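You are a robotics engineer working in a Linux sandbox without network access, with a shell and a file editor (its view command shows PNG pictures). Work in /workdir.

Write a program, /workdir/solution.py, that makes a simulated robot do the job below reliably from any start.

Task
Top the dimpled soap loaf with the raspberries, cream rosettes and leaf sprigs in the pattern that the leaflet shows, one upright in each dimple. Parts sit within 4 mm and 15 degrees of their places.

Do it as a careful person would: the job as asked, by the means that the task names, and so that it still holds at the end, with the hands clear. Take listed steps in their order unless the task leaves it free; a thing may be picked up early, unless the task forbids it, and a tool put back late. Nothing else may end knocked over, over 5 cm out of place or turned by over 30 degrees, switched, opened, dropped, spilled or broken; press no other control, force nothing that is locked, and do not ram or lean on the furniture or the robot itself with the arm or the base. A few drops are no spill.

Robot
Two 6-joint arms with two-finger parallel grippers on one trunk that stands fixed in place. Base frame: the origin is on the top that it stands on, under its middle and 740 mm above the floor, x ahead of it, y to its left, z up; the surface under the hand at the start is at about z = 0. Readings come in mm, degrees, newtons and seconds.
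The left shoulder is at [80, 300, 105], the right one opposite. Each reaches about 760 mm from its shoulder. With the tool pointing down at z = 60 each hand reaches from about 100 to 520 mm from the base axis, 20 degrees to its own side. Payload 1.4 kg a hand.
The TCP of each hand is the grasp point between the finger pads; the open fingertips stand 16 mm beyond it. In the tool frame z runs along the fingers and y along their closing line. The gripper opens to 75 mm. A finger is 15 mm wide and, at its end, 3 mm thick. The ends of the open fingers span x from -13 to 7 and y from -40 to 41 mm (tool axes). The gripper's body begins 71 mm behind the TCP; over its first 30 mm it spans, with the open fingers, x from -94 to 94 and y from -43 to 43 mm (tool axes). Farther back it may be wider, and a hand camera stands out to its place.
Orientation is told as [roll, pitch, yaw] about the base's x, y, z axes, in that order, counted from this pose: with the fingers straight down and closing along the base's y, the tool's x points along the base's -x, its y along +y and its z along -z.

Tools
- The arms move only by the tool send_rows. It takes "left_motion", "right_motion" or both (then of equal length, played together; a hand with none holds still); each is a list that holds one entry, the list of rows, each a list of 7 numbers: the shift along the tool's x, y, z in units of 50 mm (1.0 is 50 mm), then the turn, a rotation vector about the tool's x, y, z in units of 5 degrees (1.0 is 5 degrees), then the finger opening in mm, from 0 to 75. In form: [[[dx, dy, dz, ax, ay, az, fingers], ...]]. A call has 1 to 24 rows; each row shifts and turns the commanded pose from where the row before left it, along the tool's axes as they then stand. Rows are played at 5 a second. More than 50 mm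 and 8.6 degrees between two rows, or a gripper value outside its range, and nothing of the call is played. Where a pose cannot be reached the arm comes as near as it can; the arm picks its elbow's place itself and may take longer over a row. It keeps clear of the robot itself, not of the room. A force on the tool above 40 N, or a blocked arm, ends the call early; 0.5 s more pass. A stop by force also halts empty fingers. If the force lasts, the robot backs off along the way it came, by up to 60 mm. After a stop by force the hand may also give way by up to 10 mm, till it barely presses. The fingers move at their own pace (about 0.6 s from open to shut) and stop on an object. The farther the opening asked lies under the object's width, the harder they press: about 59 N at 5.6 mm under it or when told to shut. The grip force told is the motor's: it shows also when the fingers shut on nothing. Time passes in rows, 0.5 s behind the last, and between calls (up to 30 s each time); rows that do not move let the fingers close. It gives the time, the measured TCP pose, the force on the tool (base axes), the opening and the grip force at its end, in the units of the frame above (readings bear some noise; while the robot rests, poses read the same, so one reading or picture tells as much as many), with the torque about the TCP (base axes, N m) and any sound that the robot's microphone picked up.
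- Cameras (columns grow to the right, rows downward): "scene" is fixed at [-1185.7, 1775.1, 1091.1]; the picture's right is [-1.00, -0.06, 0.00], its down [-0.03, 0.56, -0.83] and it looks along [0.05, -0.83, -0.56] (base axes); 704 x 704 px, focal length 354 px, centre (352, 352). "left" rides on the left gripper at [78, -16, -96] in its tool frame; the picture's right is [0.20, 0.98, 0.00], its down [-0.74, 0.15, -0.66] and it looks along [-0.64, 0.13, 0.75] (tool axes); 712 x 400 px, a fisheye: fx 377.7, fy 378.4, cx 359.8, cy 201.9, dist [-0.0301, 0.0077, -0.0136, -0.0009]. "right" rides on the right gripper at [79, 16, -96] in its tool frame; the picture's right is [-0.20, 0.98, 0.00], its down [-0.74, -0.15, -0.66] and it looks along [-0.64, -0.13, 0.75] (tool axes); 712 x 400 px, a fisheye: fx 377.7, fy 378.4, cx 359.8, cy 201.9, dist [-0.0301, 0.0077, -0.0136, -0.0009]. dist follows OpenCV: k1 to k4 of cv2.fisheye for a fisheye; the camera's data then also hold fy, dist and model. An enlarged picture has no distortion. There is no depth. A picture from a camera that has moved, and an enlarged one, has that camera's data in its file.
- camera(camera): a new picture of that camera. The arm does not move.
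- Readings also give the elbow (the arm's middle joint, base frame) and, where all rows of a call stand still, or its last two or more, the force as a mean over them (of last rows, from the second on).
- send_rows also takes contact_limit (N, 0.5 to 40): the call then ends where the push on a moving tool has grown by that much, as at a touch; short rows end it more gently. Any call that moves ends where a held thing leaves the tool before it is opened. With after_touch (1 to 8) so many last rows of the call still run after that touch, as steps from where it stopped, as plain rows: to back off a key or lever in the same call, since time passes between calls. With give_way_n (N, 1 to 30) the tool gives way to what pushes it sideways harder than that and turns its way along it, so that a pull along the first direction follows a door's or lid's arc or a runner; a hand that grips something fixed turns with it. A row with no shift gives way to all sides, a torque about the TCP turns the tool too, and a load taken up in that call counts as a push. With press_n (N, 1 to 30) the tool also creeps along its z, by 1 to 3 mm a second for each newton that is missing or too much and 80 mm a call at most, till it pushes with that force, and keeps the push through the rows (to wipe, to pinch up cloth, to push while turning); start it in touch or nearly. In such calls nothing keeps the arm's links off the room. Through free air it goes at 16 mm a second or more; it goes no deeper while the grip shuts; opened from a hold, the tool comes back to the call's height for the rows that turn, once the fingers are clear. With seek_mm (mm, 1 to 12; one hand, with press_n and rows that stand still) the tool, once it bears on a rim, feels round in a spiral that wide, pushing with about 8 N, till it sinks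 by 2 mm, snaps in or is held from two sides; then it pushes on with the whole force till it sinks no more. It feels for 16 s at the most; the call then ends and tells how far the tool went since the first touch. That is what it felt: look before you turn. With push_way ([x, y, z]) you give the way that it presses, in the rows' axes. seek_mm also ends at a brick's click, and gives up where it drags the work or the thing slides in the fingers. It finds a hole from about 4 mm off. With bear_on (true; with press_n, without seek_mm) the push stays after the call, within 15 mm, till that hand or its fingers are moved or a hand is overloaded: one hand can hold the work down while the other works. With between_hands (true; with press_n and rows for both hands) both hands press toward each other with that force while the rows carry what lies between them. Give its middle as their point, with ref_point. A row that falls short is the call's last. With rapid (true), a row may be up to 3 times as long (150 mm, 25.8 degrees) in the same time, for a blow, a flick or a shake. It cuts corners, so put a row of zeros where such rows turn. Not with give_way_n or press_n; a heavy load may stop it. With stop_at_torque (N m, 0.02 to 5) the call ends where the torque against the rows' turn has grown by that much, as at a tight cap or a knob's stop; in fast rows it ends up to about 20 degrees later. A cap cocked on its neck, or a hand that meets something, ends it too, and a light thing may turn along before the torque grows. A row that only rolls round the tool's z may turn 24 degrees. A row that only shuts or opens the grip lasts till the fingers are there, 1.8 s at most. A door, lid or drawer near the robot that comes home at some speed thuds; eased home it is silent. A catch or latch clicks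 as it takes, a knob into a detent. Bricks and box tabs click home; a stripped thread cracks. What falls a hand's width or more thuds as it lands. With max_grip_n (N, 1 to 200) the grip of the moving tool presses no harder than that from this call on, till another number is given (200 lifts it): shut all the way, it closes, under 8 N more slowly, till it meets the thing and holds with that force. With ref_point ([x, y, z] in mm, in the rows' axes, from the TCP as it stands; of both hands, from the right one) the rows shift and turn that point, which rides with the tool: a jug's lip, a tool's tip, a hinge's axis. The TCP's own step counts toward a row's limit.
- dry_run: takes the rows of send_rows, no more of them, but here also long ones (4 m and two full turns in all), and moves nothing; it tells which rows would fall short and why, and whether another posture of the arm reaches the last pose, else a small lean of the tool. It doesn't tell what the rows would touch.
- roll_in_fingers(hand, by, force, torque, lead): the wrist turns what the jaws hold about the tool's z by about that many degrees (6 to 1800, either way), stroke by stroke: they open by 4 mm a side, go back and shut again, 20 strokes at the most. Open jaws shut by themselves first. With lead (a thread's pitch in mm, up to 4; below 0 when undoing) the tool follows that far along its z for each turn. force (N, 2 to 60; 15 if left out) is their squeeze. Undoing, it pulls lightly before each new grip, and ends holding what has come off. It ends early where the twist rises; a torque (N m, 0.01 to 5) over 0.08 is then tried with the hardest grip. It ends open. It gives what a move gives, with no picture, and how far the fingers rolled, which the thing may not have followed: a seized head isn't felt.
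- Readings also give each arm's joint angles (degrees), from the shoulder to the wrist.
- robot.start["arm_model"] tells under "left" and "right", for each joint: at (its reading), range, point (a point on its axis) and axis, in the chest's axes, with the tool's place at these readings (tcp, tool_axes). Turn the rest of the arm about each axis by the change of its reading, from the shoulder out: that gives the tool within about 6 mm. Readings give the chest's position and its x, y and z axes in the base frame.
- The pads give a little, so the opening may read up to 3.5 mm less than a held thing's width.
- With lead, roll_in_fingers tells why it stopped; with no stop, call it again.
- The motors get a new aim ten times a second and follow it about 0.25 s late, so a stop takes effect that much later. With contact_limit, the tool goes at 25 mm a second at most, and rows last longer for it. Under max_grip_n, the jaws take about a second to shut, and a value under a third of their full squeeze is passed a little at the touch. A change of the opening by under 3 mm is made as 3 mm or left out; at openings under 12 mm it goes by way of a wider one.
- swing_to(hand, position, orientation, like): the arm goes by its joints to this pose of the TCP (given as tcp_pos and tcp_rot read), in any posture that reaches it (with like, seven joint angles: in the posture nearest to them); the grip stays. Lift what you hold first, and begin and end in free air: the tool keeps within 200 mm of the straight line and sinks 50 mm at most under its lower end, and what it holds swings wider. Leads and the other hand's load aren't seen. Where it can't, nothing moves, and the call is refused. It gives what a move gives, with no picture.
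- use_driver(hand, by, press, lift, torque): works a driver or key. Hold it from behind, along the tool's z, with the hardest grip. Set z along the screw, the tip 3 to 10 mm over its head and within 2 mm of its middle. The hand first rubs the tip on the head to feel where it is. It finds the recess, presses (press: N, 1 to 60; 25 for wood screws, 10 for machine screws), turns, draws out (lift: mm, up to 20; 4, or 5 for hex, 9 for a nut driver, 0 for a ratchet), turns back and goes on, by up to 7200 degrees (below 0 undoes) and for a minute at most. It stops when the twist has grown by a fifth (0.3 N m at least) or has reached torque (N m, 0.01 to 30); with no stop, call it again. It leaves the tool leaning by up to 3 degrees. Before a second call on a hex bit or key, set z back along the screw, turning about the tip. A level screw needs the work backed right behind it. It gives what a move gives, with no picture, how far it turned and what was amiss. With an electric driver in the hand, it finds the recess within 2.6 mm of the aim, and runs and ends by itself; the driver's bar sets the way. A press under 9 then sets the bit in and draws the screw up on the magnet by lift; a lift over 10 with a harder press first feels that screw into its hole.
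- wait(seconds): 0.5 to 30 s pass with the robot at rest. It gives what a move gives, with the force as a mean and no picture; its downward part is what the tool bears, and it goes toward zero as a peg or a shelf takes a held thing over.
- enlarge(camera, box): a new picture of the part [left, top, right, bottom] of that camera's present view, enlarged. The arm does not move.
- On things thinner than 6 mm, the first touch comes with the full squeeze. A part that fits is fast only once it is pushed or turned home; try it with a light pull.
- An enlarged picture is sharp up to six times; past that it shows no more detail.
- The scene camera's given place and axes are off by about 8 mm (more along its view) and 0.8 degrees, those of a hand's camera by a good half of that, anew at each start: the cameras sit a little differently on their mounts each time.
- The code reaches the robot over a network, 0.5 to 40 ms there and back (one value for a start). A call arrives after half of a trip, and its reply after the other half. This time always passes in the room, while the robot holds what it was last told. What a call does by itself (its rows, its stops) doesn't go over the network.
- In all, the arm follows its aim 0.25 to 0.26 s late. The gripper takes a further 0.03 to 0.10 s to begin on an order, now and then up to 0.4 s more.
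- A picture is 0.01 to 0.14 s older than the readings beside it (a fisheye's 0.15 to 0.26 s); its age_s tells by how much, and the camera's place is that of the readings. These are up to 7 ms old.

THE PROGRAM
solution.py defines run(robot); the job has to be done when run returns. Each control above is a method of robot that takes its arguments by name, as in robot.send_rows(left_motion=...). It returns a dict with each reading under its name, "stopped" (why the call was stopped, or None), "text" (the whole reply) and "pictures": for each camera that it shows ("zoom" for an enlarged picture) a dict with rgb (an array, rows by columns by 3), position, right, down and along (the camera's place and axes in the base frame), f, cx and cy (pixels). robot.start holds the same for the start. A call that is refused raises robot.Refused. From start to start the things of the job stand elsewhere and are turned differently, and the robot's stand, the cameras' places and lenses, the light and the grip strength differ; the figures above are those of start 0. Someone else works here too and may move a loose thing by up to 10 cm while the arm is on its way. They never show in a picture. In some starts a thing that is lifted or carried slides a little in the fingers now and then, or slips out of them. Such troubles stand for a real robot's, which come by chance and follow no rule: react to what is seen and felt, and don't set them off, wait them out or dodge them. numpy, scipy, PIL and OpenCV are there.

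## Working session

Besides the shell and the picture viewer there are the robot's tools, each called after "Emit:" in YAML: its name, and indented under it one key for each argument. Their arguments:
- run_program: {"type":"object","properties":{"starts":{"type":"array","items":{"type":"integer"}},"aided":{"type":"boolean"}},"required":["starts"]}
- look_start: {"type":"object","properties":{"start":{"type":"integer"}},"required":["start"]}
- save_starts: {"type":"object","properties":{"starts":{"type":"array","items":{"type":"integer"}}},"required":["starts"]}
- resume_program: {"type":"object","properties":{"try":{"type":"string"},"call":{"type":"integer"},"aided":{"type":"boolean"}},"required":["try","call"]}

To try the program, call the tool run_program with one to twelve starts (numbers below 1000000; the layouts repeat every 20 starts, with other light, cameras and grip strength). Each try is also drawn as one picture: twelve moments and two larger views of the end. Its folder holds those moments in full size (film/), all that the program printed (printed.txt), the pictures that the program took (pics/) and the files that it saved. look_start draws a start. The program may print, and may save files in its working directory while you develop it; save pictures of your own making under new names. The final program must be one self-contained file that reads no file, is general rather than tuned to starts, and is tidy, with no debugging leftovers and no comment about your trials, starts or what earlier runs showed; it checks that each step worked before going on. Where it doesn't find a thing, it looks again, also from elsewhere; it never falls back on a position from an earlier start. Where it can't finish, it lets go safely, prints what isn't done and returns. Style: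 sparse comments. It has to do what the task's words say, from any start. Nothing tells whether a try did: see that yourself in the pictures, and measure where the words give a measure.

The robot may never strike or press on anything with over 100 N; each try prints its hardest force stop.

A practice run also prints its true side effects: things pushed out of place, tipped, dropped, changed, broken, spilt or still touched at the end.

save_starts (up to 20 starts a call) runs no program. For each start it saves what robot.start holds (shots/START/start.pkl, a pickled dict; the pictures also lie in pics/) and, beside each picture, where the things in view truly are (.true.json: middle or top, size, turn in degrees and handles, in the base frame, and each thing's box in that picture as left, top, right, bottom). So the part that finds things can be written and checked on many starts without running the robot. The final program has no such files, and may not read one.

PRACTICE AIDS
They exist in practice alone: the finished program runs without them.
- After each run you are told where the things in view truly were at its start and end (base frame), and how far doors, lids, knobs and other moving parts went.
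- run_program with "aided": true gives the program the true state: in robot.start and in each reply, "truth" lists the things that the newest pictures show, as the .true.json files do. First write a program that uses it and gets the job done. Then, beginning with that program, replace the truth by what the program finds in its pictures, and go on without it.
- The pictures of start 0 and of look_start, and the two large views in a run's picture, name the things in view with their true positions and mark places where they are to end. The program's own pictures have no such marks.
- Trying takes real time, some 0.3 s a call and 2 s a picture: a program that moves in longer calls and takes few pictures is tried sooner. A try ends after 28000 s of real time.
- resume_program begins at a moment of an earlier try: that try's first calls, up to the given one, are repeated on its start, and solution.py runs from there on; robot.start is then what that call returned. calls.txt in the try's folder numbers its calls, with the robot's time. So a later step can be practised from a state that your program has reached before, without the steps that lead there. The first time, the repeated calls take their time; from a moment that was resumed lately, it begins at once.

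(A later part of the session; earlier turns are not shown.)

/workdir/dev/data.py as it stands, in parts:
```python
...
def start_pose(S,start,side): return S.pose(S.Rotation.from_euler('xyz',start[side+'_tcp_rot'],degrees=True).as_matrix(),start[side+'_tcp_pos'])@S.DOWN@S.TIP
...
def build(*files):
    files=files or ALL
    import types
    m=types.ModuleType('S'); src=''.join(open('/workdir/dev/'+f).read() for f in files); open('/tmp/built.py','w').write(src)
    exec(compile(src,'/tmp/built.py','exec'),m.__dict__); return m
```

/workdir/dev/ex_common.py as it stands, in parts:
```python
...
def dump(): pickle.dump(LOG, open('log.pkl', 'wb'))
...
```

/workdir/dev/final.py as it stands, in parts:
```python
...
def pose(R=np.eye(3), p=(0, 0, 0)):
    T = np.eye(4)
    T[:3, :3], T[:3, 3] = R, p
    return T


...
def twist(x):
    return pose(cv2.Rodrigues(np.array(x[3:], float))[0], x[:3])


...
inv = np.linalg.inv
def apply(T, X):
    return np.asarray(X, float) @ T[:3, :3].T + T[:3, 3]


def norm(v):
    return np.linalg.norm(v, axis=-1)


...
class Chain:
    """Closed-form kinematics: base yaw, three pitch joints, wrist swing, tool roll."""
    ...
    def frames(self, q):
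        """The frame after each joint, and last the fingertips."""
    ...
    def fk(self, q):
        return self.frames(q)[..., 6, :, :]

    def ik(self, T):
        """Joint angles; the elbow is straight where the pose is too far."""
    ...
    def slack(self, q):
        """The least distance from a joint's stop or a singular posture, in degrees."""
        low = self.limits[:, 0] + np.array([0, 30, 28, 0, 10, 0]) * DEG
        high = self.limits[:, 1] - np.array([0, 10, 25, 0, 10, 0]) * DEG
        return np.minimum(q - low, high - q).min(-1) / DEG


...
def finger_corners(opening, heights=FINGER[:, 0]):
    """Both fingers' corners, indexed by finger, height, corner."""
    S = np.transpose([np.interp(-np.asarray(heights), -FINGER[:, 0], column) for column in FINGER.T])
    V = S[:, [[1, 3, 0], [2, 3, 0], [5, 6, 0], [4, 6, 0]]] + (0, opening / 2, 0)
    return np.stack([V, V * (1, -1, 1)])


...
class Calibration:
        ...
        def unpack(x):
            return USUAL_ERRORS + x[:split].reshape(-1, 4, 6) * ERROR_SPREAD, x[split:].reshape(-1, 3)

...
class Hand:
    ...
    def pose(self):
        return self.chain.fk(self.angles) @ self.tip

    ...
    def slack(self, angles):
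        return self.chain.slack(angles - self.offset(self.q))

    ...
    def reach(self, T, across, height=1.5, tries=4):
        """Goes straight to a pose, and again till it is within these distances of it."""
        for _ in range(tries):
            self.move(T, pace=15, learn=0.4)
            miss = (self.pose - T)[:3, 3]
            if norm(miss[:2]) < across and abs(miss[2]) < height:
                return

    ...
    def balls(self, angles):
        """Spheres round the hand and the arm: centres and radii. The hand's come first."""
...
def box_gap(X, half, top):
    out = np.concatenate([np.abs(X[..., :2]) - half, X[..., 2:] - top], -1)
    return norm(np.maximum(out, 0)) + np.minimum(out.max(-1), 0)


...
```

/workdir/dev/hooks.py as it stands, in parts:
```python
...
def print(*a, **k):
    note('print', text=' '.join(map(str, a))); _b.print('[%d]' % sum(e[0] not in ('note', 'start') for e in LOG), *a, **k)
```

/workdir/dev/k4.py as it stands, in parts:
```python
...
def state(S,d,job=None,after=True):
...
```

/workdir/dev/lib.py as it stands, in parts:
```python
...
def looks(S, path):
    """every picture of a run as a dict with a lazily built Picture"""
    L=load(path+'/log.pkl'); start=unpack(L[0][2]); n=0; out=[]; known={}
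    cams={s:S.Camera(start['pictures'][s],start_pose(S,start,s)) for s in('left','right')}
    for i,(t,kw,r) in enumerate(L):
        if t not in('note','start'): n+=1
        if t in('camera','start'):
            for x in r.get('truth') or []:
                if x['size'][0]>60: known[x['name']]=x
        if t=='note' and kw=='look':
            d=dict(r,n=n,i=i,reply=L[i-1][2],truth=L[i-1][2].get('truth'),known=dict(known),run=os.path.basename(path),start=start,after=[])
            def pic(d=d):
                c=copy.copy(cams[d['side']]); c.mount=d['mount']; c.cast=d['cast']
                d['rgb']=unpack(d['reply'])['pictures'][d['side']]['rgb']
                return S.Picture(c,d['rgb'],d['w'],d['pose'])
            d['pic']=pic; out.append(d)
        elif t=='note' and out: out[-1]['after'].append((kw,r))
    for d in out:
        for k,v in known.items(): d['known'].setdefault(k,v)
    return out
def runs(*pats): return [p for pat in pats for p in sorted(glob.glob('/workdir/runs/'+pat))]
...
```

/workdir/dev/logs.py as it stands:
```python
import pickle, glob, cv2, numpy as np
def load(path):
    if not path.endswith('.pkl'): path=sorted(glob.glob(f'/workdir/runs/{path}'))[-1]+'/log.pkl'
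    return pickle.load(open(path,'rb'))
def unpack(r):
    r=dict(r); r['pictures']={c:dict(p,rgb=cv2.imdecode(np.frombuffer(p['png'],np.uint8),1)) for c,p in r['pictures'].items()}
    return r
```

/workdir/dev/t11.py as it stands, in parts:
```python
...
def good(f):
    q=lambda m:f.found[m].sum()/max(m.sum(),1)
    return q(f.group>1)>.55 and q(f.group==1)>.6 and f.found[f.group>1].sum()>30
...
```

```bash
cd /workdir/dev; python n1.py '018*'; cat a1.py; python k1.py ../runs/018_start33 470 650
```

```text
start24 lR6 lR14 lR1 lR8 lR10f[14@220] lR4 lR17 lR12 lW18 rW11 rW3 rW15 rW7 rW0 rL5 rL16 rL2f[20@496] rL9 rL13 rR10[12@741] lL2 rR10[12@850]
start26 lR6 lR1f lR14 lR8 lR10 lR4 lR17f[14@236] lR12 rW18 rW11 rW3 rW0 rW7 rW15 rL5 rL2 rL16 rR8 rW15 rL9 rL13? lR17
start33 lR6 lR1 lR8 lR4 lR14 lR10 lR12f[12@257] lR17 rW18 rW11 rW15 rW3 rW7 rW0 rL5f[15@456] rL16 rL9? rL2?
start39 lR6 lR1 lR14 lR8 lR10 lR4f[14@215] lR17 lR12 rW18 rW11 rW3 rW15 rW7f[15@424] rW0 rL5 rL16 rR1 lR8 rR14 rW7 rL2? rL13 lL9[17@981] lR4 lL9
start41 lR6 lR14 lR1 lR8 lR17f[12@190] rR10 lR4 lR12 rW11 rW3 rW18 rW0f[13@391] rW7 rW15 rL5 rL2 rL9 rL16 rL13? rR17 lW0
start43 lR6 lR1 lR14f[14@151] lR8 lR10 lR4f[15@213] lR17 lR12 lW18 lW11 lR8 rW15 rW7 rW0 lW3 lR14 lW15 lL5? rL16? rL9 rL2? rL13? lR4
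start45 rR6 rR1 rR14 rR8 lR10 rR4 rR17 lR12 rW18 rW11 rW3 rW15 rW7 rW0 rL5f rL16 rL9f[13@652] rL2 rL13? rL9?
start47 lR6 lR1 lR14f[13@173] lR8 lR10 lR4f[20@242] lR12 lR17 lR4 lW18 rW11 rW3 rW15 rW7 rW0 rL5 rL16 rL9 rL2 rL13? rR14
start48 rR6 rR1 lR14 lR8 lR10 lR4 lR17 lR12 rW18 rW11 rW3 rW15 rW7f[13@444] lW0[18@560] rL5 rL16f[16@603] rL2 rL9? rL13? rW0 rW7 rL16?
start50 lR6 lR1f[17@143] lR14 lR8 lR10f[16@227] lR4 lR17 lR12 rW18 rW11 rW3 rW15 rW0 rW7 rL5 rL2 rL9? rL16 rL13 rR1 rR10
start52 rR6 lR1 lR14 lR8 lR10 lR4f[14@221] lR17 rR12 rW18 rW11 rW3 rW15 rW7f[19@450] rW0 rL5 rL16[12@515] rL2 rL13 rL9 rL16 rR4 rW7
start54 lR6 lR1 lR14f[19@140] lR8 lR10 lR4 lR17 lR12 rW18 lW11 rW3 rW15f[14@428] rW0 lW7 rW15 rL5 rL2 rL9 rL16 rL13 lR14
"""call trace: a1.py RUN from to"""
import sys; from logs import *; from d1 import f,S
L=load(sys.argv[1]); n=0
for t,kw,r in L:
    if t not in('note','start'): n+=1
    if t=='send_rows': last=r
    if not int(sys.argv[2])<=n<=int(sys.argv[3]) or t!='note': continue
    w=r.get('where','').replace('<advance','')[:34]
    if kw=='move':
        g=r['goal']; print(n,r['side'][0],w,f(r['pose'][:3,3]),'miss '+f((r['pose']-g)[:3,3]) if g.ndim==2 else '','F',f(last[r['side']+'_ft_force']),'q',' '.join('%.0f'%v for v in r['q']/S.DEG),'bias',f(r['bias']/S.DEG))
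    elif kw=='grip': print(n,w,r['to'],r['w'],f(r['pose'][:3,3]))
    elif kw=='look': lk=r
    elif kw=='looked': print(n,'look',lk['where'].split('<')[1],r['shows'],'jump',f((r['hand']-lk['pose'])[:3,3]))
    elif kw=='part': print(n,'  part',w,r['T'] is not None and (f((r['T']-r['guess'])[:3,3]),round(r['share'],2),r['n']))
    elif kw=='pick': print(n,'PICK',r['side'],r['kind'],f(r['T'][:3,3]))
    elif kw=='print': print(n,'>>',r['text'][:90])
473 >> forced drop of leaf sprig at [216.  17. 122.]
485  examined L (235 33 87) -> (234 30 86) t101 y25 kept 3 true -
485 pick l L (234 30 86) t101 y25 tilt -0
498   to (330 100 0)
512  examined L (330 100 10) -> (328 105 9) t101 y-25 kept 3 true -
576 pick l L (328 105 9) t101 y-25 tilt -0
587   to (170 260 0)
602  examined L (170 260 10) -> (171 263 9) t101 y23 kept 4 true -
602 pick l L (171 263 9) t101 y23 tilt -28
619   to (170 180 0)
632 >> the left arm fell short
633 >> the left arm fell short
634 >> the left arm fell short
636 >> the left arm fell short
638 >> the left arm fell short
639 >> the left arm fell short
641 >> the left arm fell short
642 >> the left arm fell short
643 >> Not topped: dimples 14
643 >> Not inspected: dimples 1, 2, 3, 4, 5, 6, 7, 8, 9, 10, 11, 12, 13, 15, 
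```

```bash
cd /workdir/dev; python a1.py ../runs/018_start33 600 650 | grep -v " part "; cat > x.py <<'E'
from lib import *
import sys
S=build()
for run,lo,hi in(('018_start33',624,643),('018_start47',647,652),('018_start47',663,667),('018_start48',106,111)):
    L=load('../runs/'+run+'/log.pkl'); n=0; print(run)
    for t,kw,r in L:
        if t not in('note','start'): n+=1
        if t=='send_rows' and lo<=n<=hi:
            side=[k for k in kw if 'motion' in k][0][:-7]; rows=np.array(kw[side+'_motion'][0])
            print(n,side[0],len(rows),np.array(r[side+'_tcp_pos']),np.array(r[side+'_joint angles']),np.array(r[side+'_ft_force']),r['text'].split('\n')[0][:150])
E
python x.py
```

```text
600 look survey ['tray0'] jump (-0.6  0.0 -0.2)
601 l survey<examine<examine_suspects (294.2 368.5 147.2)  F (-0.2  0.9 -1.5) q 6 -18 98 93 -28 -101 bias (-0.3  0.1 -0.4 -0.2 -0.2  0.6)
602 look survey [] jump ( 0.0  0.0  0.0)
602 PICK left 2 (162.2 258.8 11.1)
603 l travel<approach<pick (174.4 263.2 81.8)  F ( 0.0  0.9 -0.4) q 3 -1 108 100 9 -19 bias (-0.4  0.1 -0.6 -0.1 -0.4  0.5)
604 look approach ['tray0'] jump ( 0.1 -0.3 -0.2)
605 l reach<approach<pick (173.1 264.5 46.1) miss ( 6.2  3.3  4.0) F (-1.2 -0.1  0.1) q 4 3 114 92 9 -19 bias (-0.6  0.1 -0.8  0.1 -0.6  0.6)
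606 l reach<approach<pick (172.6 264.3 44.8) miss ( 5.7  3.1  2.7) F (-0.6  0.0  0.0) q 4 3 114 91 9 -19 bias (-0.8  0.0 -1.0  0.3 -0.8  0.7)
607 l reach<approach<pick (173.5 264.0 43.7) miss ( 6.6  2.8  1.7) F (-0.3 -0.7  0.7) q 4 3 115 91 9 -19 bias (-0.9  0.1 -1.2  0.4 -1.0  0.7)
608 look approach ['tray0'] jump (-0.5  0.1 -0.1)
609 l reach<approach<pick (174.0 263.5 31.6) miss ( 6.1  2.1  1.6) F (-0.4 -0.5  0.4) q 4 4 116 88 9 -19 bias (-0.9  0.0 -1.4  0.5 -1.2  0.8)
610 l reach<approach<pick (173.8 262.9 31.1) miss ( 5.8  1.5  1.1) F ( 0.4 -0.2  0.9) q 4 5 116 88 10 -19 bias (-1.0  0.2 -1.6  0.6 -1.3  0.8)
611 l reach<approach<pick (173.4 262.0 30.5) miss ( 5.5  0.5  0.4) F ( 0.8  0.9  0.0) q 4 5 116 88 10 -19 bias (-1.1  0.3 -1.8  0.5 -1.4  0.8)
612 l reach<pick (171.4 262.0  8.2) miss ( 3.5  0.6  2.1) F (-1.9  0.8  0.6) q 5 7 120 82 10 -19 bias (-1.0  0.1 -2.0  0.6 -1.4  0.8)
613 l reach<pick (170.1 262.0  7.0) miss ( 2.2  0.6  0.9) F ( 0.3 -0.2  1.1) q 5 8 120 82 10 -19 bias (-0.9  0.0 -2.2  0.7 -1.4  0.9)
614 l reach<pick (169.5 261.7  6.6) miss ( 1.6  0.3  0.6) F ( 0.5  0.5  2.3) q 4 8 120 82 10 -19 bias (-0.8 -0.0 -2.3  0.7 -1.5  1.0)
615 pick 0 18.9 (168.0 261.0  5.9)
616 l pick (170.3 260.8 33.0) miss ( 2.3 -0.3 -0.8) F (-0.2  1.0 -1.0) q 4 4 116 89 10 -19 bias (-0.9 -0.0 -2.3  0.6 -1.4  1.0)
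618 l travel<carry<place (165.9 177.4 101.7)  F ( 0.5 -0.2  0.9) q -20 -25 114 99 38 98 bias (-0.8  0.1 -2.2  0.6 -1.6  1.2)
619 look carry [] jump ( 0.0  0.0  0.0)
620 l reach<place (163.0 179.3 18.2) miss (-3.8  5.5 -4.7) F ( 0.2  0.1  0.6) q -19 -21 132 79 38 99 bias (-0.6  0.3 -2.0  0.8 -1.8  1.4)
621 l reach<place (167.2 177.6 20.0) miss ( 0.5  3.9 -2.8) F (-0.1  1.0  1.0) q -19 -21 131 79 38 99 bias (-0.4  0.5 -1.9  1.0 -1.9  1.6)
622 look place ['loaf'] jump ( 0.1 -0.5  1.1)
623 l reach<place (166.8 177.8  9.0) miss ( 0.1  4.1 -1.8) F (-0.9  0.0  1.4) q -19 -20 133 76 38 99 bias (-0.2  0.7 -1.9  1.2 -2.0  1.8)
624 l reach<place (169.0 176.0  9.8) miss ( 2.2  2.3 -1.0) F (-0.8  0.9 -0.2) q -19 -20 133 75 38 99 bias ( 0.0  0.9 -1.9  1.3 -2.0  2.0)
625 l reach<place (168.0 176.0  9.0) miss ( 1.3  2.3 -1.8) F ( 0.3  1.2  0.3) q -19 -20 134 75 38 98 bias ( 0.2  1.0 -1.8  1.4 -2.1  2.2)
626 place 32.9 32.8 (167.1 176.1  8.5)
627 l place (170.4 174.9 39.5) miss ( 3.4 -1.3 -1.0) F (-2.0  1.2 -1.6) q -19 -23 128 83 38 100 bias ( 0.3  1.1 -1.8  1.2 -2.1  2.3)
628 look place ['loaf'] jump (-0.4  0.5 -0.7)
629 l survey<examine<examine_suspects (165.7 184.7 95.1)  F ( 0.0 -0.4  1.1) q -80 -23 117 95 -15 69 bias ( 0.2  0.9 -1.6  1.1 -2.2  2.2)
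630 survey<examine<examine_suspects 75 74.7 (165.8 184.8 94.9)
631 look survey ['loaf'] jump (-0.8 -1.2 -1.8)
632 >> the left arm fell short
633 >> the left arm fell short
634 >> the left arm fell short
636 >> the left arm fell short
638 >> the left arm fell short
639 >> the left arm fell short
641 >> the left arm fell short
642 >> the left arm fell short
643 >> Not topped: dimples 14
643 >> Not inspected: dimples 1, 2, 3, 4, 5, 6, 7, 8, 9, 10, 11, 12, 13, 15, 16, 17, 18, 19
018_start33
624 l 3 [ 164.0  190.4   23.9] [ 19.3 -20.0   0.0 146.9  61.4  51.6 -98.4] [-0.8  0.9 -0.2] time_s: 1040.7
625 l 2 [ 162.6  190.7   22.7] [ 19.5 -20.2   0.0 147.3  61.1  51.6 -98.3] [ 0.3  1.2  0.3] time_s: 1041.6
626 l 5 [ 161.7  190.8   22.2] [ 19.5 -20.2   0.0 147.5  61.1  51.6 -98.3] [ 1.1  0.7  0.8] time_s: 1043.3
627 l 6 [ 165.5  189.9   53.6] [ 19.4 -23.2   0.0 141.6  69.3  51.7 -99.3] [-2.0  1.2 -1.6] time_s: 1045.0
629 l 18 [ 161.7  197.1  111.7] [ 80.3 -23.3   0.0 130.9  80.9 105.0 -69.1] [ 0.0 -0.4  1.1] time_s: 1049.4
630 l 5 [ 161.8  197.2  111.5] [ 80.3 -23.1   0.0 130.9  81.0 105.1 -69.0] [ 0.5 -1.1 -0.7] time_s: 1051.3
632 l 18 [ 154.4  244.8  115.3] [ 49.3 -34.9   0.0 130.6  83.0  88.9 -61.9] [ 0.7  0.5  0.7] time_s: 1054.5
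633 l 17 [ 154.6  232.7  121.3] [ 69.6 -27.7   0.0 129.4  87.4  98.6 -67.4] [ 0.6  1.2  0.1] time_s: 1056.3
634 l 7 [ 146.5  228.7  115.6] [ 79.2 -21.7   0.0 130.5  87.6 102.3 -57.0] [ 0.6  0.2 -0.4] time_s: 1057.4
635 l 24 [ 199.0  213.3  151.1] [ 36.5 -17.6   0.0 112.8  83.6 105.1  44.8] [-0.3 -1.7  0.7] time_s: 1062.8
636 l 12 [ 155.5  220.9  121.3] [  4.2 -30.4   0.0 130.6  86.8  79.8  77.9] [ 0.6  0.0 -0.3] time_s: 1065.7
637 l 24 [ 217.1  236.5  160.1] [ 40.0 -24.3   0.0 116.3  80.9  95.9 -53.2] [ 1.2  0.9  1.6] time_s: 1071.1
638 l 12 [ 167.7  244.4  115.6] [ 48.6 -29.0   0.0 128.7  87.3  90.0 -87.7] [ 0.6  0.3  0.6] time_s: 1074.0
639 l 12 [ 150.5  248.1  120.0] [ 52.2 -21.4   0.0 126.1  87.4  92.6 -47.0] [ 0.0  0.0 -0.6] time_s: 1075.9
640 l 24 [ 172.2  219.6  127.4] [ 19.6 -27.6   0.0 124.8  79.5  88.2  48.2] [ 0.1 -1.2  0.5] time_s: 1081.3
641 l 6 [ 145.6  219.8  118.2] [ 15.4 -23.3   0.0 127.4  87.3  85.1  66.5] [ 1.3 -0.3  0.4] time_s: 1083.0
642 l 8 [ 148.3  221.4  119.7] [ 15.4 -15.6   0.0 124.4  87.9  83.6  50.9] [-0.3  0.1 -0.2] time_s: 1084.3
643 l 10 [ 172.6  419.0  184.6] [-41.9 -26.6   0.0 110.4  80.2  91.7 -10.9] [ 0.4 -0.4 -0.6] time_s: 1086.9
018_start47
648 r 4 [ 287.1 -145.6   47.8] [ 32.1  -3.9   0.0 125.5  45.0  74.1 -56.2] [ 0.2 -1.2  3.0] time_s: 1089.0
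649 r 2 [ 287.1 -145.7   47.8] [ 32.1  -3.8   0.0 125.5  45.0  74.2 -55.8] [-0.5 -2.2  1.8] time_s: 1090.0
650 r 2 [ 288.0 -145.4   47.8] [ 32.0  -3.8   0.0 125.5  44.8  74.2 -56.2] [-0.2 -1.1  2.4] time_s: 1090.9
651 r 5 [ 293.8 -148.5   38.5] [ 31.3  -3.5   0.0 127.6  41.3  75.0 -56.3] [ 0.2 -7.6 15.1] time_s: 1092.4
652 r 19 [ 293.7 -141.8  116.0] [ 47.4  -1.6   0.0 109.8  70.6  97.4 -97.8] [ 0.1  0.6  0.1] time_s: 1096.8
018_start47
663 r 9 [ 290.8 -144.9   57.6] [ 31.2  -2.8   0.0 122.0  50.2  72.0 -66.6] [-0.1  0.8  0.8] time_s: 1121.2
665 r 3 [ 291.1 -146.2   46.7] [ 31.1  -1.7   0.0 123.5  48.2  72.2 -66.6] [-0.1  1.9  1.1] time_s: 1122.7
666 r 5 [ 293.3 -146.6   36.3] [ 30.8  -1.2   0.0 125.6  44.9  72.3 -66.7] [ 1.8 -6.0 13.0] time_s: 1124.2
667 r 24 [ 278.5 -152.1  121.2] [ 20.0   8.4   0.0  99.7  76.3  75.9  33.5] [-2.6 -1.7 -0.3] time_s: 1129.5
018_start48
106 r 2 [ 195.0 -215.2   99.4] [ 29.6 -28.0   0.0 130.6  64.7  90.6  11.7] [-0.6  0.2 -0.2] time_s: 233.4
107 r 5 [ 195.9 -214.0   99.9] [ 29.9 -28.2   0.0 130.6  64.4  90.7  11.8] [ 1.6  0.0  0.9] time_s: 235.2
108 r 6 [ 196.8 -211.8  131.0] [ 30.2 -27.5   0.0 123.2  70.7  90.6  12.1] [-0.9 -1.4 -1.4] time_s: 236.9
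110 r 18 [ 199.8  238.1  137.2] [ 74.9  52.0   0.0  29.6  65.3  89.0   3.6] [-1.0 -1.6 -0.9] time_s: 241.4
111 r 6 [ 208.5  146.5  125.1] [ 71.1  49.2   0.0  33.4  83.4  89.3   3.1] [ 0.7  3.3  0.4] time_s: 243.3
```

```bash
cd /workdir/dev; cat > x.py <<'E'
from lib import *
import sys,collections,re
S=build()
def odd(text): return [l for l in text.split('\n') if not re.match(r'(time_s|left_|right_|chest|truth)',l)]
for path in runs('018*'):
    L=load(path+'/log.pkl'); n=0; out=[]
    for t,kw,r in L:
        if t not in('note','start'): n+=1
        if t=='send_rows':
            o=odd(r['text'])
            if o: out.append((n,' | '.join(o)[:230]))
    print(path[-7:],len(out))
    for o in out[:5]: print('   ',*o)
print(L[0][2]['arm_model']['left']['range'],L[0][2]['arm_model']['left']['at'])
E
python x.py
```

```text
start24 602
    1 left joints allow a turn about the tool's z of: [120.0, -140.0]
    2 right joints allow a turn about the tool's z of: [140.0, -120.0]
    3 left joints allow a turn about the tool's z of: [90.0, -160.0]
    4 left joints allow a turn about the tool's z of: [90.0, -160.0]
    6 left joints allow a turn about the tool's z of: [90.0, -160.0]
start26 572
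    1 left joints allow a turn about the tool's z of: [120.0, -140.0]
    2 right joints allow a turn about the tool's z of: [140.0, -120.0]
    3 left joints allow a turn about the tool's z of: [90.0, -160.0]
    4 left joints allow a turn about the tool's z of: [90.0, -160.0]
    6 left joints allow a turn about the tool's z of: [90.0, -160.0]
start33 460
    1 left joints allow a turn about the tool's z of: [120.0, -140.0]
    2 right joints allow a turn about the tool's z of: [140.0, -120.0]
    3 left joints allow a turn about the tool's z of: [90.0, -160.0]
    4 left joints allow a turn about the tool's z of: [90.0, -160.0]
    6 left joints allow a turn about the tool's z of: [90.0, -160.0]
start39 829
    1 left joints allow a turn about the tool's z of: [120.0, -140.0]
    2 right joints allow a turn about the tool's z of: [140.0, -120.0]
    3 left joints allow a turn about the tool's z of: [90.0, -160.0]
    4 left joints allow a turn about the tool's z of: [90.0, -160.0]
    6 left joints allow a turn about the tool's z of: [90.0, -160.0]
start41 579
    1 left joints allow a turn about the tool's z of: [120.0, -140.0]
    2 right joints allow a turn about the tool's z of: [140.0, -120.0]
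    3 left joints allow a turn about the tool's z of: [90.0, -160.0]
    4 left joints allow a turn about the tool's z of: [90.0, -160.0]
    6 left joints allow a turn about the tool's z of: [90.0, -160.0]
start43 697
    1 left joints allow a turn about the tool's z of: [120.0, -140.0] | head pan, tilt: [9.6, 59.2]
    2 right joints allow a turn about the tool's z of: [140.0, -120.0] | head pan, tilt: [9.6, 59.2]
    3 left joints allow a turn about the tool's z of: [90.0, -160.0] | head pan, tilt: [9.6, 59.2]
    4 left joints allow a turn about the tool's z of: [90.0, -160.0] | head pan, tilt: [9.6, 59.2]
    6 left joints allow a turn about the tool's z of: [90.0, -160.0] | head pan, tilt: [9.6, 59.2]
start45 630
    1 left joints allow a turn about the tool's z of: [120.0, -140.0]
    2 right joints allow a turn about the tool's z of: [140.0, -120.0]
    3 left joints allow a turn about the tool's z of: [90.0, -160.0]
    4 left joints allow a turn about the tool's z of: [90.0, -160.0]
    6 left joints allow a turn about the tool's z of: [90.0, -160.0]
start47 608
    1 left joints allow a turn about the tool's z of: [120.0, -140.0]
    2 right joints allow a turn about the tool's z of: [140.0, -120.0]
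    3 left joints allow a turn about the tool's z of: [90.0, -160.0]
    4 left joints allow a turn about the tool's z of: [90.0, -160.0]
    6 left joints allow a turn about the tool's z of: [90.0, -160.0]
start48 628
    1 left joints allow a turn about the tool's z of: [120.0, -140.0]
    2 right joints allow a turn about the tool's z of: [140.0, -120.0]
    3 left joints allow a turn about the tool's z of: [90.0, -160.0]
    4 left joints allow a turn about the tool's z of: [90.0, -160.0]
    6 left joints allow a turn about the tool's z of: [90.0, -160.0]
start50 635
    1 left joints allow a turn about the tool's z of: [120.0, -140.0]
    2 right joints allow a turn about the tool's z of: [140.0, -120.0]
    3 left joints allow a turn about the tool's z of: [90.0, -160.0]
    4 left joints allow a turn about the tool's z of: [90.0, -160.0]
    6 left joints allow a turn about the tool's z of: [90.0, -160.0]
start52 576
    1 left joints allow a turn about the tool's z of: [120.0, -140.0]
    2 right joints allow a turn about the tool's z of: [140.0, -120.0]
    3 left joints allow a turn about the tool's z of: [90.0, -160.0]
    4 left joints allow a turn about the tool's z of: [90.0, -160.0]
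    6 left joints allow a turn about the tool's z of: [90.0, -160.0]
start54 585
    1 left joints allow a turn about the tool's z of: [120.0, -140.0]
    2 right joints allow a turn about the tool's z of: [140.0, -120.0]
    3 left joints allow a turn about the tool's z of: [90.0, -160.0]
    4 left joints allow a turn about the tool's z of: [90.0, -160.0]
    6 left joints allow a turn about the tool's z of: [90.0, -160.0]
[[-148.0, 173.0], [-88.0, 118.0], [0.0, 0.0], [2.0, 175.0], [-88.0, 88.0], [2.0, 178.0], [-118.0, 118.0]] [0.4, 25.19, 0.0, 76.07, 79.13, 89.6, 0.26]
```

```bash
cd /workdir/dev; cat > a6.py <<'E'
"""command against reading, joint by joint: a6.py RUN from to"""
from lib import *
import sys,re
S=build()
def odd(text): return [l for l in text.split('\n') if not re.match(r'(time_s|left_|right_|chest|truth|\w+ joints allow|head pan)',l)]
run,lo,hi=sys.argv[1],int(sys.argv[2]),int(sys.argv[3])
L=load('../runs/'+run+'/log.pkl'); n=0; start=unpack(L[0][2]); C={s:S.Chain(start,s) for s in('left','right')}
T={s:start_pose(S,start,s)@S.inv(S.TIP) for s in C}
print(C['left'].limits.T/S.DEG)
for t,kw,r in L:
    if t not in('note','start'): n+=1
    if t=='send_rows':
        side=[k for k in kw if 'motion' in k][0][:-7]; Q=[]
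        for row in kw[side+'_motion'][0]:
            T[side]=T[side]@S.twist(np.array(row[:6])*np.repeat([50,5*S.DEG],3)); Q.append(C[side].ik(T[side]@S.TIP))
        q=C[side].ik(start_pose(S,r,side)); Q=np.array(Q)
        if lo<=n<=hi: print(n,side[0],len(Q),'cmd',Q[-1]/S.DEG,'q-cmd',(q-Q[-1])/S.DEG,'slack %.1f'%C[side].slack(Q).min(),'t %.1f'%(r['time_s']-t0-0.2*len(Q)),*odd(r['text']))
        if r['stopped']:
            for s in C: T[s]=start_pose(S,r,s)@S.inv(S.TIP)
    if t!='note' and 'time_s' in r: t0=r['time_s']
E
python a6.py 018_start33 590 643; python a6.py 018_start48 107 114
```

```text
[[-140.0  -88.0  -11.8  -74.2  -88.0 -118.0]
 [ 140.0  118.0  161.2  101.8   88.0  118.0]]
590 l 4 cmd [ -7.6 -22.6 133.1  73.0   0.6 -30.2] q-cmd [ 0.3 -0.3 -0.2  0.7  0.0  0.2] slack 3.1 t 0.8
591 l 5 cmd [ -7.6 -22.6 133.1  73.0   0.6 -30.2] q-cmd [ 0.2 -0.3 -0.2  0.7 -0.1  0.1] slack 3.1 t 0.7
592 l 6 cmd [ -7.6 -25.5 126.2  82.4   0.5 -30.3] q-cmd [ 0.4 -0.1  0.2 -0.2  0.2  0.2] slack 3.9 t 0.5
594 l 23 cmd [-55.8  -2.0 107.1  90.0 -48.8  12.9] q-cmd [-0.1 -0.6  0.1  0.5  0.4 -0.3] slack 2.2 t 0.7
595 l 5 cmd [-55.8  -2.0 107.1  90.0 -48.8  12.9] q-cmd [-0.3 -0.3 -0.0  0.6  0.2 -0.3] slack 11.8 t 1.2
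597 l 22 cmd [-15.2 -33.5 115.9  98.7  -0.0 -28.1] q-cmd [-0.5  0.3 -1.2 -1.2 -2.0  2.4] slack 3.1 t 0.7 left hand out of reach, approached as far as the arm can: row 21 (row 21: the arm would meet the robot's body; short by 7.0 mm and 2.0 degrees)
599 l 12 cmd [ 14.4 -29.8 112.9  80.1  33.3 -19.2] q-cmd [-1.4  0.9 -1.9 -0.3 -0.3  1.3] slack 0.9 t 0.8
601 l 17 cmd [   7.8  -17.9   99.9   94.0  -28.0 -102.9] q-cmd [-1.5  0.1 -1.6 -1.4 -0.4  1.5] slack 7.7 t 1.0
603 l 17 cmd [  4.2  -0.4 111.0 100.3  10.5 -19.5] q-cmd [-1.3 -0.2 -2.7  0.1 -1.8  0.1] slack 1.4 t 0.8
605 l 6 cmd [  5.0   2.8 116.8  90.8  10.7 -19.2] q-cmd [-1.1 -0.2 -2.7  1.0 -1.8  0.6] slack 2.6 t 0.9
606 l 2 cmd [  5.2   2.6 117.0  90.6  10.9 -19.6] q-cmd [-1.2 -0.0 -2.5  0.9 -1.9  1.1] slack 11.1 t 0.5
607 l 2 cmd [  5.4   2.9 117.2  90.4  11.1 -19.8] q-cmd [-1.2 -0.1 -2.7  0.7 -1.9  0.9] slack 11.3 t 0.5
609 l 4 cmd [  5.5   4.6 118.7  87.3  11.3 -19.6] q-cmd [-1.2 -0.3 -2.6  0.8 -1.9  0.8] slack 12.2 t 0.9
610 l 2 cmd [  5.5   4.6 118.9  87.3  11.5 -19.6] q-cmd [-1.1  0.1 -2.9  0.9 -1.8  0.8] slack 14.5 t 0.5
611 l 2 cmd [  5.4   3.8 119.1  87.2  11.7 -19.6] q-cmd [-1.3  0.7 -2.8  0.7 -1.7  0.7] slack 14.6 t 0.5
612 l 5 cmd [  5.7   7.7 122.2  81.0  11.8 -19.6] q-cmd [-1.1 -0.6 -2.6  1.0 -1.6  1.0] slack 14.1 t 0.5
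613 l 2 cmd [  5.1   7.9 122.4  80.9  11.5 -19.9] q-cmd [-0.5 -0.3 -2.7  1.0 -1.5  1.2] slack 13.9 t 0.5
614 l 2 cmd [  4.9   7.9 122.5  80.9  11.5 -20.0] q-cmd [-0.7 -0.4 -2.7  1.0 -1.5  1.3] slack 13.7 t 0.6
615 l 5 cmd [  4.9   7.9 122.5  80.9  11.5 -20.0] q-cmd [-0.9 -0.1 -2.5  0.9 -1.5  1.0] slack 13.7 t 1.7
616 l 6 cmd [  4.9   3.6 118.6  88.6  11.5 -20.0] q-cmd [-1.0  0.2 -2.2  0.1 -1.4  0.9] slack 13.2 t 0.5
617 l 24 cmd [-17.0 -17.8 106.5  97.6  34.6  67.3] q-cmd [-1.3  0.5 -1.8  0.1 -2.2  1.1] slack 2.4 t 0.7
618 l 6 cmd [-19.6 -25.7 115.8  99.1  40.3  95.5] q-cmd [-0.3  0.8 -1.6  0.3 -2.3  2.0] slack 2.6 t 0.5
620 l 10 cmd [-19.7 -22.0 133.6  77.6  40.4  95.0] q-cmd [ 0.4  1.1 -2.0  1.8 -2.5  3.6] slack 2.6 t 0.8
621 l 3 cmd [-19.9 -22.9 132.8  77.4  40.6  94.8] q-cmd [ 0.7  1.5 -1.6  1.5 -2.4  4.1] slack 3.0 t 0.6
623 l 4 cmd [-20.2 -20.6 135.5  73.7  40.6  94.3] q-cmd [ 1.2  1.0 -2.1  2.0 -2.4  4.3] slack 0.8 t 0.6
624 l 3 cmd [-20.4 -21.5 134.8  73.5  40.7  94.1] q-cmd [ 1.2  1.6 -1.7  1.8 -2.3  4.4] slack 1.1 t 0.5
625 l 2 cmd [-20.6 -21.7 135.5  73.3  40.5  93.9] q-cmd [ 1.2  1.5 -1.9  1.7 -2.2  4.4] slack 0.8 t 0.5
626 l 5 cmd [-20.6 -21.7 135.5  73.3  40.5  93.9] q-cmd [ 1.1  1.5 -1.7  1.6 -2.2  4.3] slack 0.8 t 0.7
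627 l 6 cmd [-19.7 -24.5 129.2  82.8  40.4  96.1] q-cmd [ 0.4  1.4 -1.4  0.3 -2.1  3.4] slack 1.5 t 0.5
629 l 18 cmd [-80.0 -22.5 116.4  94.3 -12.8  67.1] q-cmd [-0.2 -0.8  0.6  0.4 -2.2  2.1] slack 2.9 t 0.8
630 l 5 cmd [-80.0 -22.5 116.4  94.3 -12.8  67.1] q-cmd [-0.3 -0.5  0.6  0.4 -2.4  2.0] slack 7.4 t 0.9
632 l 18 cmd [-20.1 -44.8 120.5  94.5  19.6  50.4] q-cmd [-29.1   9.9  -3.7   2.3 -18.4  11.6] slack 2.9 t -0.4 left hand out of reach, approached as far as the arm can: row 11 (row 11: the arm would meet the robot's body; short by 3.0 mm and 6.0 degrees)
633 l 17 cmd [-48.5 -25.7 112.5  95.7   5.4  99.2] q-cmd [-21.0  -2.0   3.1   5.5 -14.1 -31.6] slack 2.4 t -1.6 left hand out of reach, approached as far as the arm can: row 6 (row 6: joint 4 at its end (1 is at the shoulder); short by 2.0 mm and 3.0 degrees)
634 l 7 cmd [-79.4 -23.3 115.7  94.7 -12.6  68.2] q-cmd [  0.3   1.7   1.0   6.7   0.3 -11.1] slack 6.1 t -0.3 left hand out of reach, approached as far as the arm can: row 3 (row 3: joint 4 at its end (1 is at the shoulder); short by 3.0 mm and 2.0 degrees)
635 l 24 cmd [-39.7 -15.3  97.4  91.3  -7.7 -37.8] q-cmd [ 3.2 -2.4  1.6  6.1 -7.4 -7.1] slack 7.2 t 0.6
636 l 12 cmd [-12.6 -23.2 115.9  95.4  17.9 -74.6] q-cmd [ 8.4 -7.1  0.9  5.1 -7.7 -3.2] slack 6.3 t 0.5
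637 l 24 cmd [-41.7 -21.7 100.9  88.6   1.8  61.1] q-cmd [ 1.7 -2.7  1.6  6.1 -7.8 -7.9] slack 6.4 t 0.6
638 l 12 cmd [-49.0 -26.4 113.1  96.3   5.4  99.2] q-cmd [  0.6  -2.5   1.7   4.8  -5.3 -11.3] slack 5.5 t 0.5
639 l 12 cmd [-56.9 -14.5 107.0  95.1  -1.6  30.7] q-cmd [ 4.7 -7.0  5.2  6.1 -1.0 16.3] slack 5.5 t -0.5 left hand out of reach, approached as far as the arm can: row 7 (row 7: the arm would meet the robot's body; short by 2.0 mm and 3.0 degrees)
640 l 24 cmd [-30.9 -28.6 112.0  88.5   0.9 -71.3] q-cmd [11.3  1.0 -1.0  4.7  0.9 23.2] slack 7.1 t 0.6
641 l 6 cmd [-27.0 -25.8 114.9  95.1   9.7 -89.7] q-cmd [11.6  2.5 -1.3  6.0 -4.8 23.3] slack 6.7 t 0.5
642 l 8 cmd [-20.6 -11.4 107.6  96.7  14.8 -51.3] q-cmd [ 5.2 -4.2  3.0  5.1 -8.4  0.4] slack 5.1 t -0.3 left hand out of reach, approached as far as the arm can: row 4 (row 4: joint 4 at its end (1 is at the shoulder); short by 3.0 mm and 3.0 degrees)
643 l 10 cmd [ 35.3 -25.3 101.7  90.9   4.2   5.3] q-cmd [ 6.6 -1.3 -5.1  3.0 -5.9  5.6] slack 5.4 t 0.6
[[-140.0  -88.0  -11.8  -74.2  -88.0 -118.0]
 [ 140.0  118.0  161.2  101.8   88.0  118.0]]
107 r 5 cmd [ 29.9 -28.1 116.8  77.7   0.8  12.1] q-cmd [-0.1 -0.1 -0.0  0.5 -0.1 -0.2] slack 19.4 t 0.8
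108 r 6 cmd [ 30.0 -27.3 109.0  84.9   0.8  11.9] q-cmd [ 0.2 -0.2  0.4 -0.4 -0.2  0.3] slack 16.8 t 0.5
110 r 18 cmd [75.0 50.8 19.6 76.9 -1.0  3.3] q-cmd [-0.1  1.3 -3.9  2.3  0.1  0.3] slack 3.4 t 0.9
111 r 6 cmd [71.0 48.9 19.6 97.5 -0.4  3.3] q-cmd [ 0.1  0.5 -0.3 -0.0 -0.3 -0.1] slack 3.3 t 0.7
113 r 11 cmd [70.9 43.4 42.4 79.5 -0.6  3.7] q-cmd [-0.0  1.0 -1.2  0.8 -0.2 -0.1] slack 4.4 t 0.9
```

```bash
cd /workdir/dev; cat > a7.py <<'E'
"""all calls that fell short, and the postures that did not"""
from lib import *
import sys,re,pickle
S=build(); bad=[]; good=[]
for path in runs('01[3-9]*','02*'):
    if not os.path.exists(path+'/log.pkl'): continue
    L=load(path+'/log.pkl'); n=0; start=unpack(L[0][2]); C={s:S.Chain(start,s) for s in('left','right')}
    T={s:start_pose(S,start,s)@S.inv(S.TIP) for s in C}; ev=[]
    for t,kw,r in L:
        if t not in('note','start'): n+=1
        if t=='send_rows':
            side=[k for k in kw if 'motion' in k][0][:-7]; Q=[]
            for row in kw[side+'_motion'][0]:
                T[side]=T[side]@S.twist(np.array(row[:6])*np.repeat([50,5*S.DEG],3)); Q.append(T[side]@S.TIP)
            Q=C[side].ik(np.array(Q)); q=C[side].ik(start_pose(S,r,side))
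            m=re.search(r'out of reach.*\(row (\d+): (.*)\)',r['text'])
            if m:
                ev.append(n); bad.append((path[-11:],n,side,Q[int(m[1])-1],q,m[2]))
                if len(ev)==1: print({k:v for k,v in r.items() if 'left' not in k and 'right' not in k and k not in('text','truth','pictures') and 'chest' not in k})
            elif not ev and not r['stopped']: good.append((path[-11:],side,Q))
            if r['stopped'] or m:
                for s in C if r['stopped'] else [side]: T[s]=start_pose(S,r,s)@S.inv(S.TIP)
            if ev and path.endswith('018_start33') and n<612 or path.endswith('018_start33') and n>632: print('    ',n,(q-Q[-1])/S.DEG)
for b in bad: print(b[0],b[1],b[2][0],b[3]/S.DEG,b[4]/S.DEG,b[5])
pickle.dump((bad,good),open('/tmp/short.pkl','wb'))
E
python a7.py 2>&1 | cut -c1-220
```

```text
{'stopped': None, 'time_s': 714.7}
{'stopped': None, 'time_s': 1000.0}
     597 [-0.5  0.3 -1.2 -1.2 -2.0  2.4]
     599 [ 0.5  0.1  0.1  0.4  0.0 -0.1]
     601 [ 0.5  0.0  0.6 -0.2  0.5  0.3]
     603 [ 0.2 -0.4  0.3 -0.2 -0.1 -0.5]
     605 [ 0.2 -0.3  0.4  0.5 -0.1 -0.2]
     606 [ 0.2 -0.1  0.6  0.3 -0.1  0.3]
     607 [ 0.2 -0.2  0.4  0.2 -0.2  0.1]
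     609 [ 0.1 -0.3  0.5  0.1 -0.1 -0.1]
     610 [ 0.2  0.1  0.3  0.2 -0.1 -0.1]
     611 [ 0.0  0.7  0.3  0.0  0.0 -0.2]
     633 [  6.1 -10.0   0.8   1.5   2.0 -40.6]
     634 [14.8 -9.2 -0.6 -0.8  5.2 15.9]
     635 [-0.8  0.4 -0.4  0.2 -0.9 -0.4]
     636 [-0.6  0.1 -0.3 -0.5 -0.9 -0.0]
     637 [-1.0 -0.0  0.2  0.4 -0.6 -0.7]
     638 [-0.7  0.4  0.2 -0.9 -1.0 -1.1]
     639 [ 1.4 -5.3  2.4  1.3  2.1 24.7]
     640 [-0.4  0.3 -0.4 -1.1 -0.3  0.0]
     641 [-0.5  0.4 -0.4 -1.2 -0.1 -0.1]
     642 [ -0.9  -6.9   3.6  -1.3  -1.7 -16.3]
     643 [-0.9  0.7  0.1  0.3  0.1 -1.0]
014_start13 407 r [ 79.6  57.8  19.4  75.4   8.2  22.1] [ 79.1  59.1  16.8  76.9   7.8  21.9] the arm would meet the other arm; short by 6.0 mm and 0.0 degrees
018_start33 597 l [-15.3 -33.5 115.8  98.5  -0.3 -27.8] [-15.7 -33.3 114.7  97.5  -2.0 -25.7] the arm would meet the robot's body; short by 7.0 mm and 2.0 degrees
018_start33 632 l [-45.5 -36.3 117.2  96.2   3.2  60.6] [-49.2 -34.9 116.8  96.8   1.1  62.0] the arm would meet the robot's body; short by 3.0 mm and 6.0 degrees
018_start33 633 l [-71.3 -27.3 115.2 102.8 -10.2  69.3] [-69.5 -27.7 115.6 101.2  -8.7  67.6] joint 4 at its end (1 is at the shoulder); short by 2.0 mm and 3.0 degrees
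018_start33 634 l [-82.4 -19.5 116.7 101.9 -13.2  53.3] [-79.1 -21.7 116.7 101.4 -12.3  57.0] joint 4 at its end (1 is at the shoulder); short by 3.0 mm and 2.0 degrees
018_start33 639 l [-51.6 -20.5 111.4 100.7  -2.8  44.2] [-52.2 -21.5 112.2 101.3  -2.7  47.0] the arm would meet the robot's body; short by 2.0 mm and 3.0 degrees
018_start33 642 l [-15.0 -14.5 109.7 102.7   6.7 -47.2] [-15.3 -15.6 110.6 101.7   6.4 -50.9] joint 4 at its end (1 is at the shoulder); short by 3.0 mm and 3.0 degrees
```

```bash
cd /workdir/dev; cat > x.py <<'E'
from k4 import *
import pickle
S=build(); bad,good=pickle.load(open('/tmp/short.pkl','rb'))
d=looks(S,'../runs/018_start33')[-1]; job,hand,p=state(S,d); sc=job.scene
def own(h,q):
    c,r=h.balls(q); D=S.norm(c[...,:9,None,:]-c[...,None,-5:,:])-r[:9,None]-(r[-5:]-10)
    T=h.chain.fk(q); corners=S.finger_corners(75).reshape(-1,3); X=np.concatenate([corners@np.swapaxes(T[...,:3,:3],-1,-2)+T[...,None,:3,3],c[...,:9,:]],-2); rr=np.r_[np.zeros(len(corners)),r[:9]]
    B=np.minimum(*[S.box_gap(X-h.chain.base,half,top) for half,top in(((42,105),25),((45,45),80))])-rr
    return D,B
for h in job.hands: h.tip=np.eye(4)
for b in bad:
    if 'body' in b[5]:
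        for q in b[3:5]:
            D,B=own(job.hands[b[2]=='right'],q); print(b[1],q/S.DEG,'own %.1f'%D.min(),np.unravel_index(D.argmin(),D.shape),'box %.1f'%B.min(),B.argmin(),S.apply(S.inv(S.pose(p=job.hands[0].chain.base)),job.hands[0].chain.fk(q)[:3,3]))
for side in('left','right'):
    Q=np.concatenate([g[2] for g in good if g[1]==side]); Q=Q[Q[:,1]<-12*S.DEG]; D,B=own(job.hands[side=='right'],Q); D=D.min((1,2)); B=B.min(1)
    print(side,len(Q),np.percentile(D,[0,0.1,1,5]),np.percentile(B,[0,0.1,1,5]))
    o=np.argsort(D); 
    for i in o[:400:50]: print('   ',Q[i]/S.DEG,'%.1f %.1f'%(D[i],B[i]))
print(job.hands[0].chain.base,job.hands[0].chain.shoulder)
E
python x.py
```

```text
597 [-15.3 -33.5 115.8  98.5  -0.3 -27.8] own 36.1 (np.int64(6), np.int64(2)) box 27.5 2 [ 74.0 -40.4 103.1]
597 [-15.7 -33.3 114.7  97.5  -2.0 -25.7] own 32.2 (np.int64(6), np.int64(2)) box 35.9 2 [ 82.8 -36.6 105.5]
632 [-45.5 -36.3 117.2  96.2   3.2  60.6] own 40.1 (np.int64(4), np.int64(4)) box 20.2 19 [ 93.0 -54.5  98.7]
632 [-49.2 -34.9 116.8  96.8   1.1  62.0] own 42.2 (np.int64(4), np.int64(4)) box 21.9 19 [ 94.5 -55.6  99.3]
639 [-51.6 -20.5 111.4 100.7  -2.8  44.2] own 51.8 (np.int64(6), np.int64(2)) box 30.0 19 [ 91.6 -52.0 105.0]
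639 [-52.2 -21.5 112.2 101.3  -2.7  47.0] own 51.8 (np.int64(4), np.int64(3)) box 28.9 16 [ 89.1 -48.7 104.4]
left 32942 [  1.8   4.1   9.2  22.5] [  7.5  18.2  24.7  44.1]
    [-19.8 -14.1 126.2  61.3  -2.9 -11.2] 1.8 16.5
    [ 24.1 -14.4 119.1  70.4   0.0   1.1] 4.6 50.4
    [ -2.9 -17.1 129.5  50.4  -0.9  -1.5] 5.1 22.0
    [ -4.4 -15.4 127.0  63.8  -5.1 -18.3] 6.3 21.0
    [ -9.3 -21.0 126.9  62.8  -3.2 -17.0] 7.1 24.6
    [ -3.4 -18.2 128.6  60.3  -2.0 -17.7] 8.2 19.5
    [ -4.1 -13.9 127.1  62.6  -4.8 -18.7] 9.0 20.8
    [-58.4 -16.9 122.8  58.3  -0.6   1.3] 9.5 34.7
right 36014 [-2.1  1.4 11.9 25.5] [  9.2  15.8  28.9  54.0]
    [ 40.0 -12.8 125.2  66.5   0.6  10.5] -2.1 29.9
    [ -4.9 -26.0 133.2  71.3   0.4  24.2] 1.8 24.4
    [  0.7 -12.8 123.4  68.8   0.4  11.3] 3.4 35.8
    [ 65.4 -31.5 120.6  73.0   4.3  10.2] 5.8 59.0
    [  2.7 -24.1 130.4  63.3   5.1  23.6] 7.7 18.2
    [ 54.2 -14.2 126.0  56.5   1.7   7.7] 9.0 29.6
    [  2.2 -19.9 123.4  57.9   0.4   2.3] 10.3 40.2
    [-16.0 -22.2 124.3  68.0   1.9  17.7] 11.6 45.5
[  59.9  299.9    0.0] [  20.0    0.0  104.8]
```

```bash
cd /workdir/dev; sed -i 's/good.append((path\[-11:\],side,Q))/good.append((path[-11:],side,Q,r[side+"_grip_width"]))/' a7.py; python a7.py >/dev/null; cat > x.py <<'E'
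from k4 import *
import pickle
S=build(); bad,good=pickle.load(open('/tmp/short.pkl','rb'))
d=looks(S,'../runs/018_start33')[-1]; job,hand,p=state(S,d); sc=job.scene
def own(h,q,w):
    F=h.chain.frames(q); T=F[...,6,:,:]; corners=S.finger_corners(w,[0,-13,-27,-45,-68,-91]).reshape(-1,3); X=corners@np.swapaxes(T[...,:3,:3],-1,-2)+T[...,None,:3,3]
    c,r=h.balls(q)
    a=S.norm(X-F[...,None,1,:3,3]).min(-1); b=S.norm(X-(h.chain.base+(0,0,80))).min(-1)
    e=S.norm(X[...,None,:]-c[...,None,-5:-1,:]).min((-1,-2))
    return np.stack([a,b,e],-1)
for b in bad:
    if 'body' in b[5]:
        for q in b[3:5]: print(b[1],q/S.DEG,own(job.hands[b[2]=='right'],q,75))
R=[]
for g in good:
    Q=g[2][g[2][:,1]<-5*S.DEG]
    if len(Q): R.append(np.c_[own(job.hands[g[1]=='right'],Q,g[3]),Q/S.DEG,np.full(len(Q),g[3])])
R=np.concatenate(R)
for j in range(3):
    print(j,np.percentile(R[:,j],[0,0.01,0.1,1])); 
    for i in np.argsort(R[:,j])[:60:12]: print('    ',R[i])
E
python x.py
```

```text
597 [-15.3 -33.5 115.8  98.5  -0.3 -27.8] [ 40.0  63.7  66.1]
597 [-15.7 -33.3 114.7  97.5  -2.0 -25.7] [ 50.9  74.4  75.5]
632 [-45.5 -36.3 117.2  96.2   3.2  60.6] [ 45.6  69.6  57.9]
632 [-49.2 -34.9 116.8  96.8   1.1  62.0] [ 48.3  71.4  59.2]
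639 [-51.6 -20.5 111.4 100.7  -2.8  44.2] [ 48.2  73.7  64.6]
639 [-52.2 -21.5 112.2 101.3  -2.7  47.0] [ 44.0  69.5  60.2]
0 [ 48.4  49.3  60.8  79.6]
     [ 48.4  73.6  67.2  30.2 -41.1 116.8  95.1   4.8  40.8  74.9]
     [ 50.3  75.5  69.0  30.1 -41.0 116.4  95.0   4.9  40.1  74.9]
     [ 53.6  74.3  54.9 -39.4 -32.0 116.7 100.8 -13.2  49.9  74.9]
     [ 54.6  77.4  80.3 -12.9 -26.1 129.0  80.9   0.5  30.7  29.8]
     [ 56.8  83.6  79.7 -10.6 -27.4 111.1 100.2  -0.4  23.9  44.8]
1 [  69.3   70.6   85.2  102.5]
     [ 49.0  69.3  52.1 -36.3 -31.6 118.3  97.6 -10.6  47.3  74.9]
     [ 52.0  72.1  52.3 -39.8 -32.0 118.0  99.8 -13.4  49.7  74.9]
     [ 50.3  75.5  69.0  30.1 -41.0 116.4  95.0   4.9  40.1  74.9]
     [ 55.2  77.4  87.3 -13.0 -25.5 131.6  77.3   0.3  30.6  18.8]
     [ 58.2  79.6  94.9  -7.6 -22.6 133.1  73.0   0.6 -30.2  33.0]
2 [ 49.6  52.8  81.6  99.4]
     [ 48.9  69.7  49.6 -40.3 -32.0 119.7  98.5 -13.5  49.5  74.9]
     [ 53.9  74.0  54.0  65.0 -31.4 117.7  99.9  13.5 -50.4  74.9]
     [ 48.4  73.6  67.2  30.2 -41.1 116.8  95.1   4.8  40.8  74.9]
     [ 59.9  85.6  71.9  23.5 -34.5 112.4  99.9   0.2 -67.7  74.9]
     [ 69.5  93.4  74.0  50.6 -30.2 113.2  96.4  16.6 -31.2  74.9]
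```

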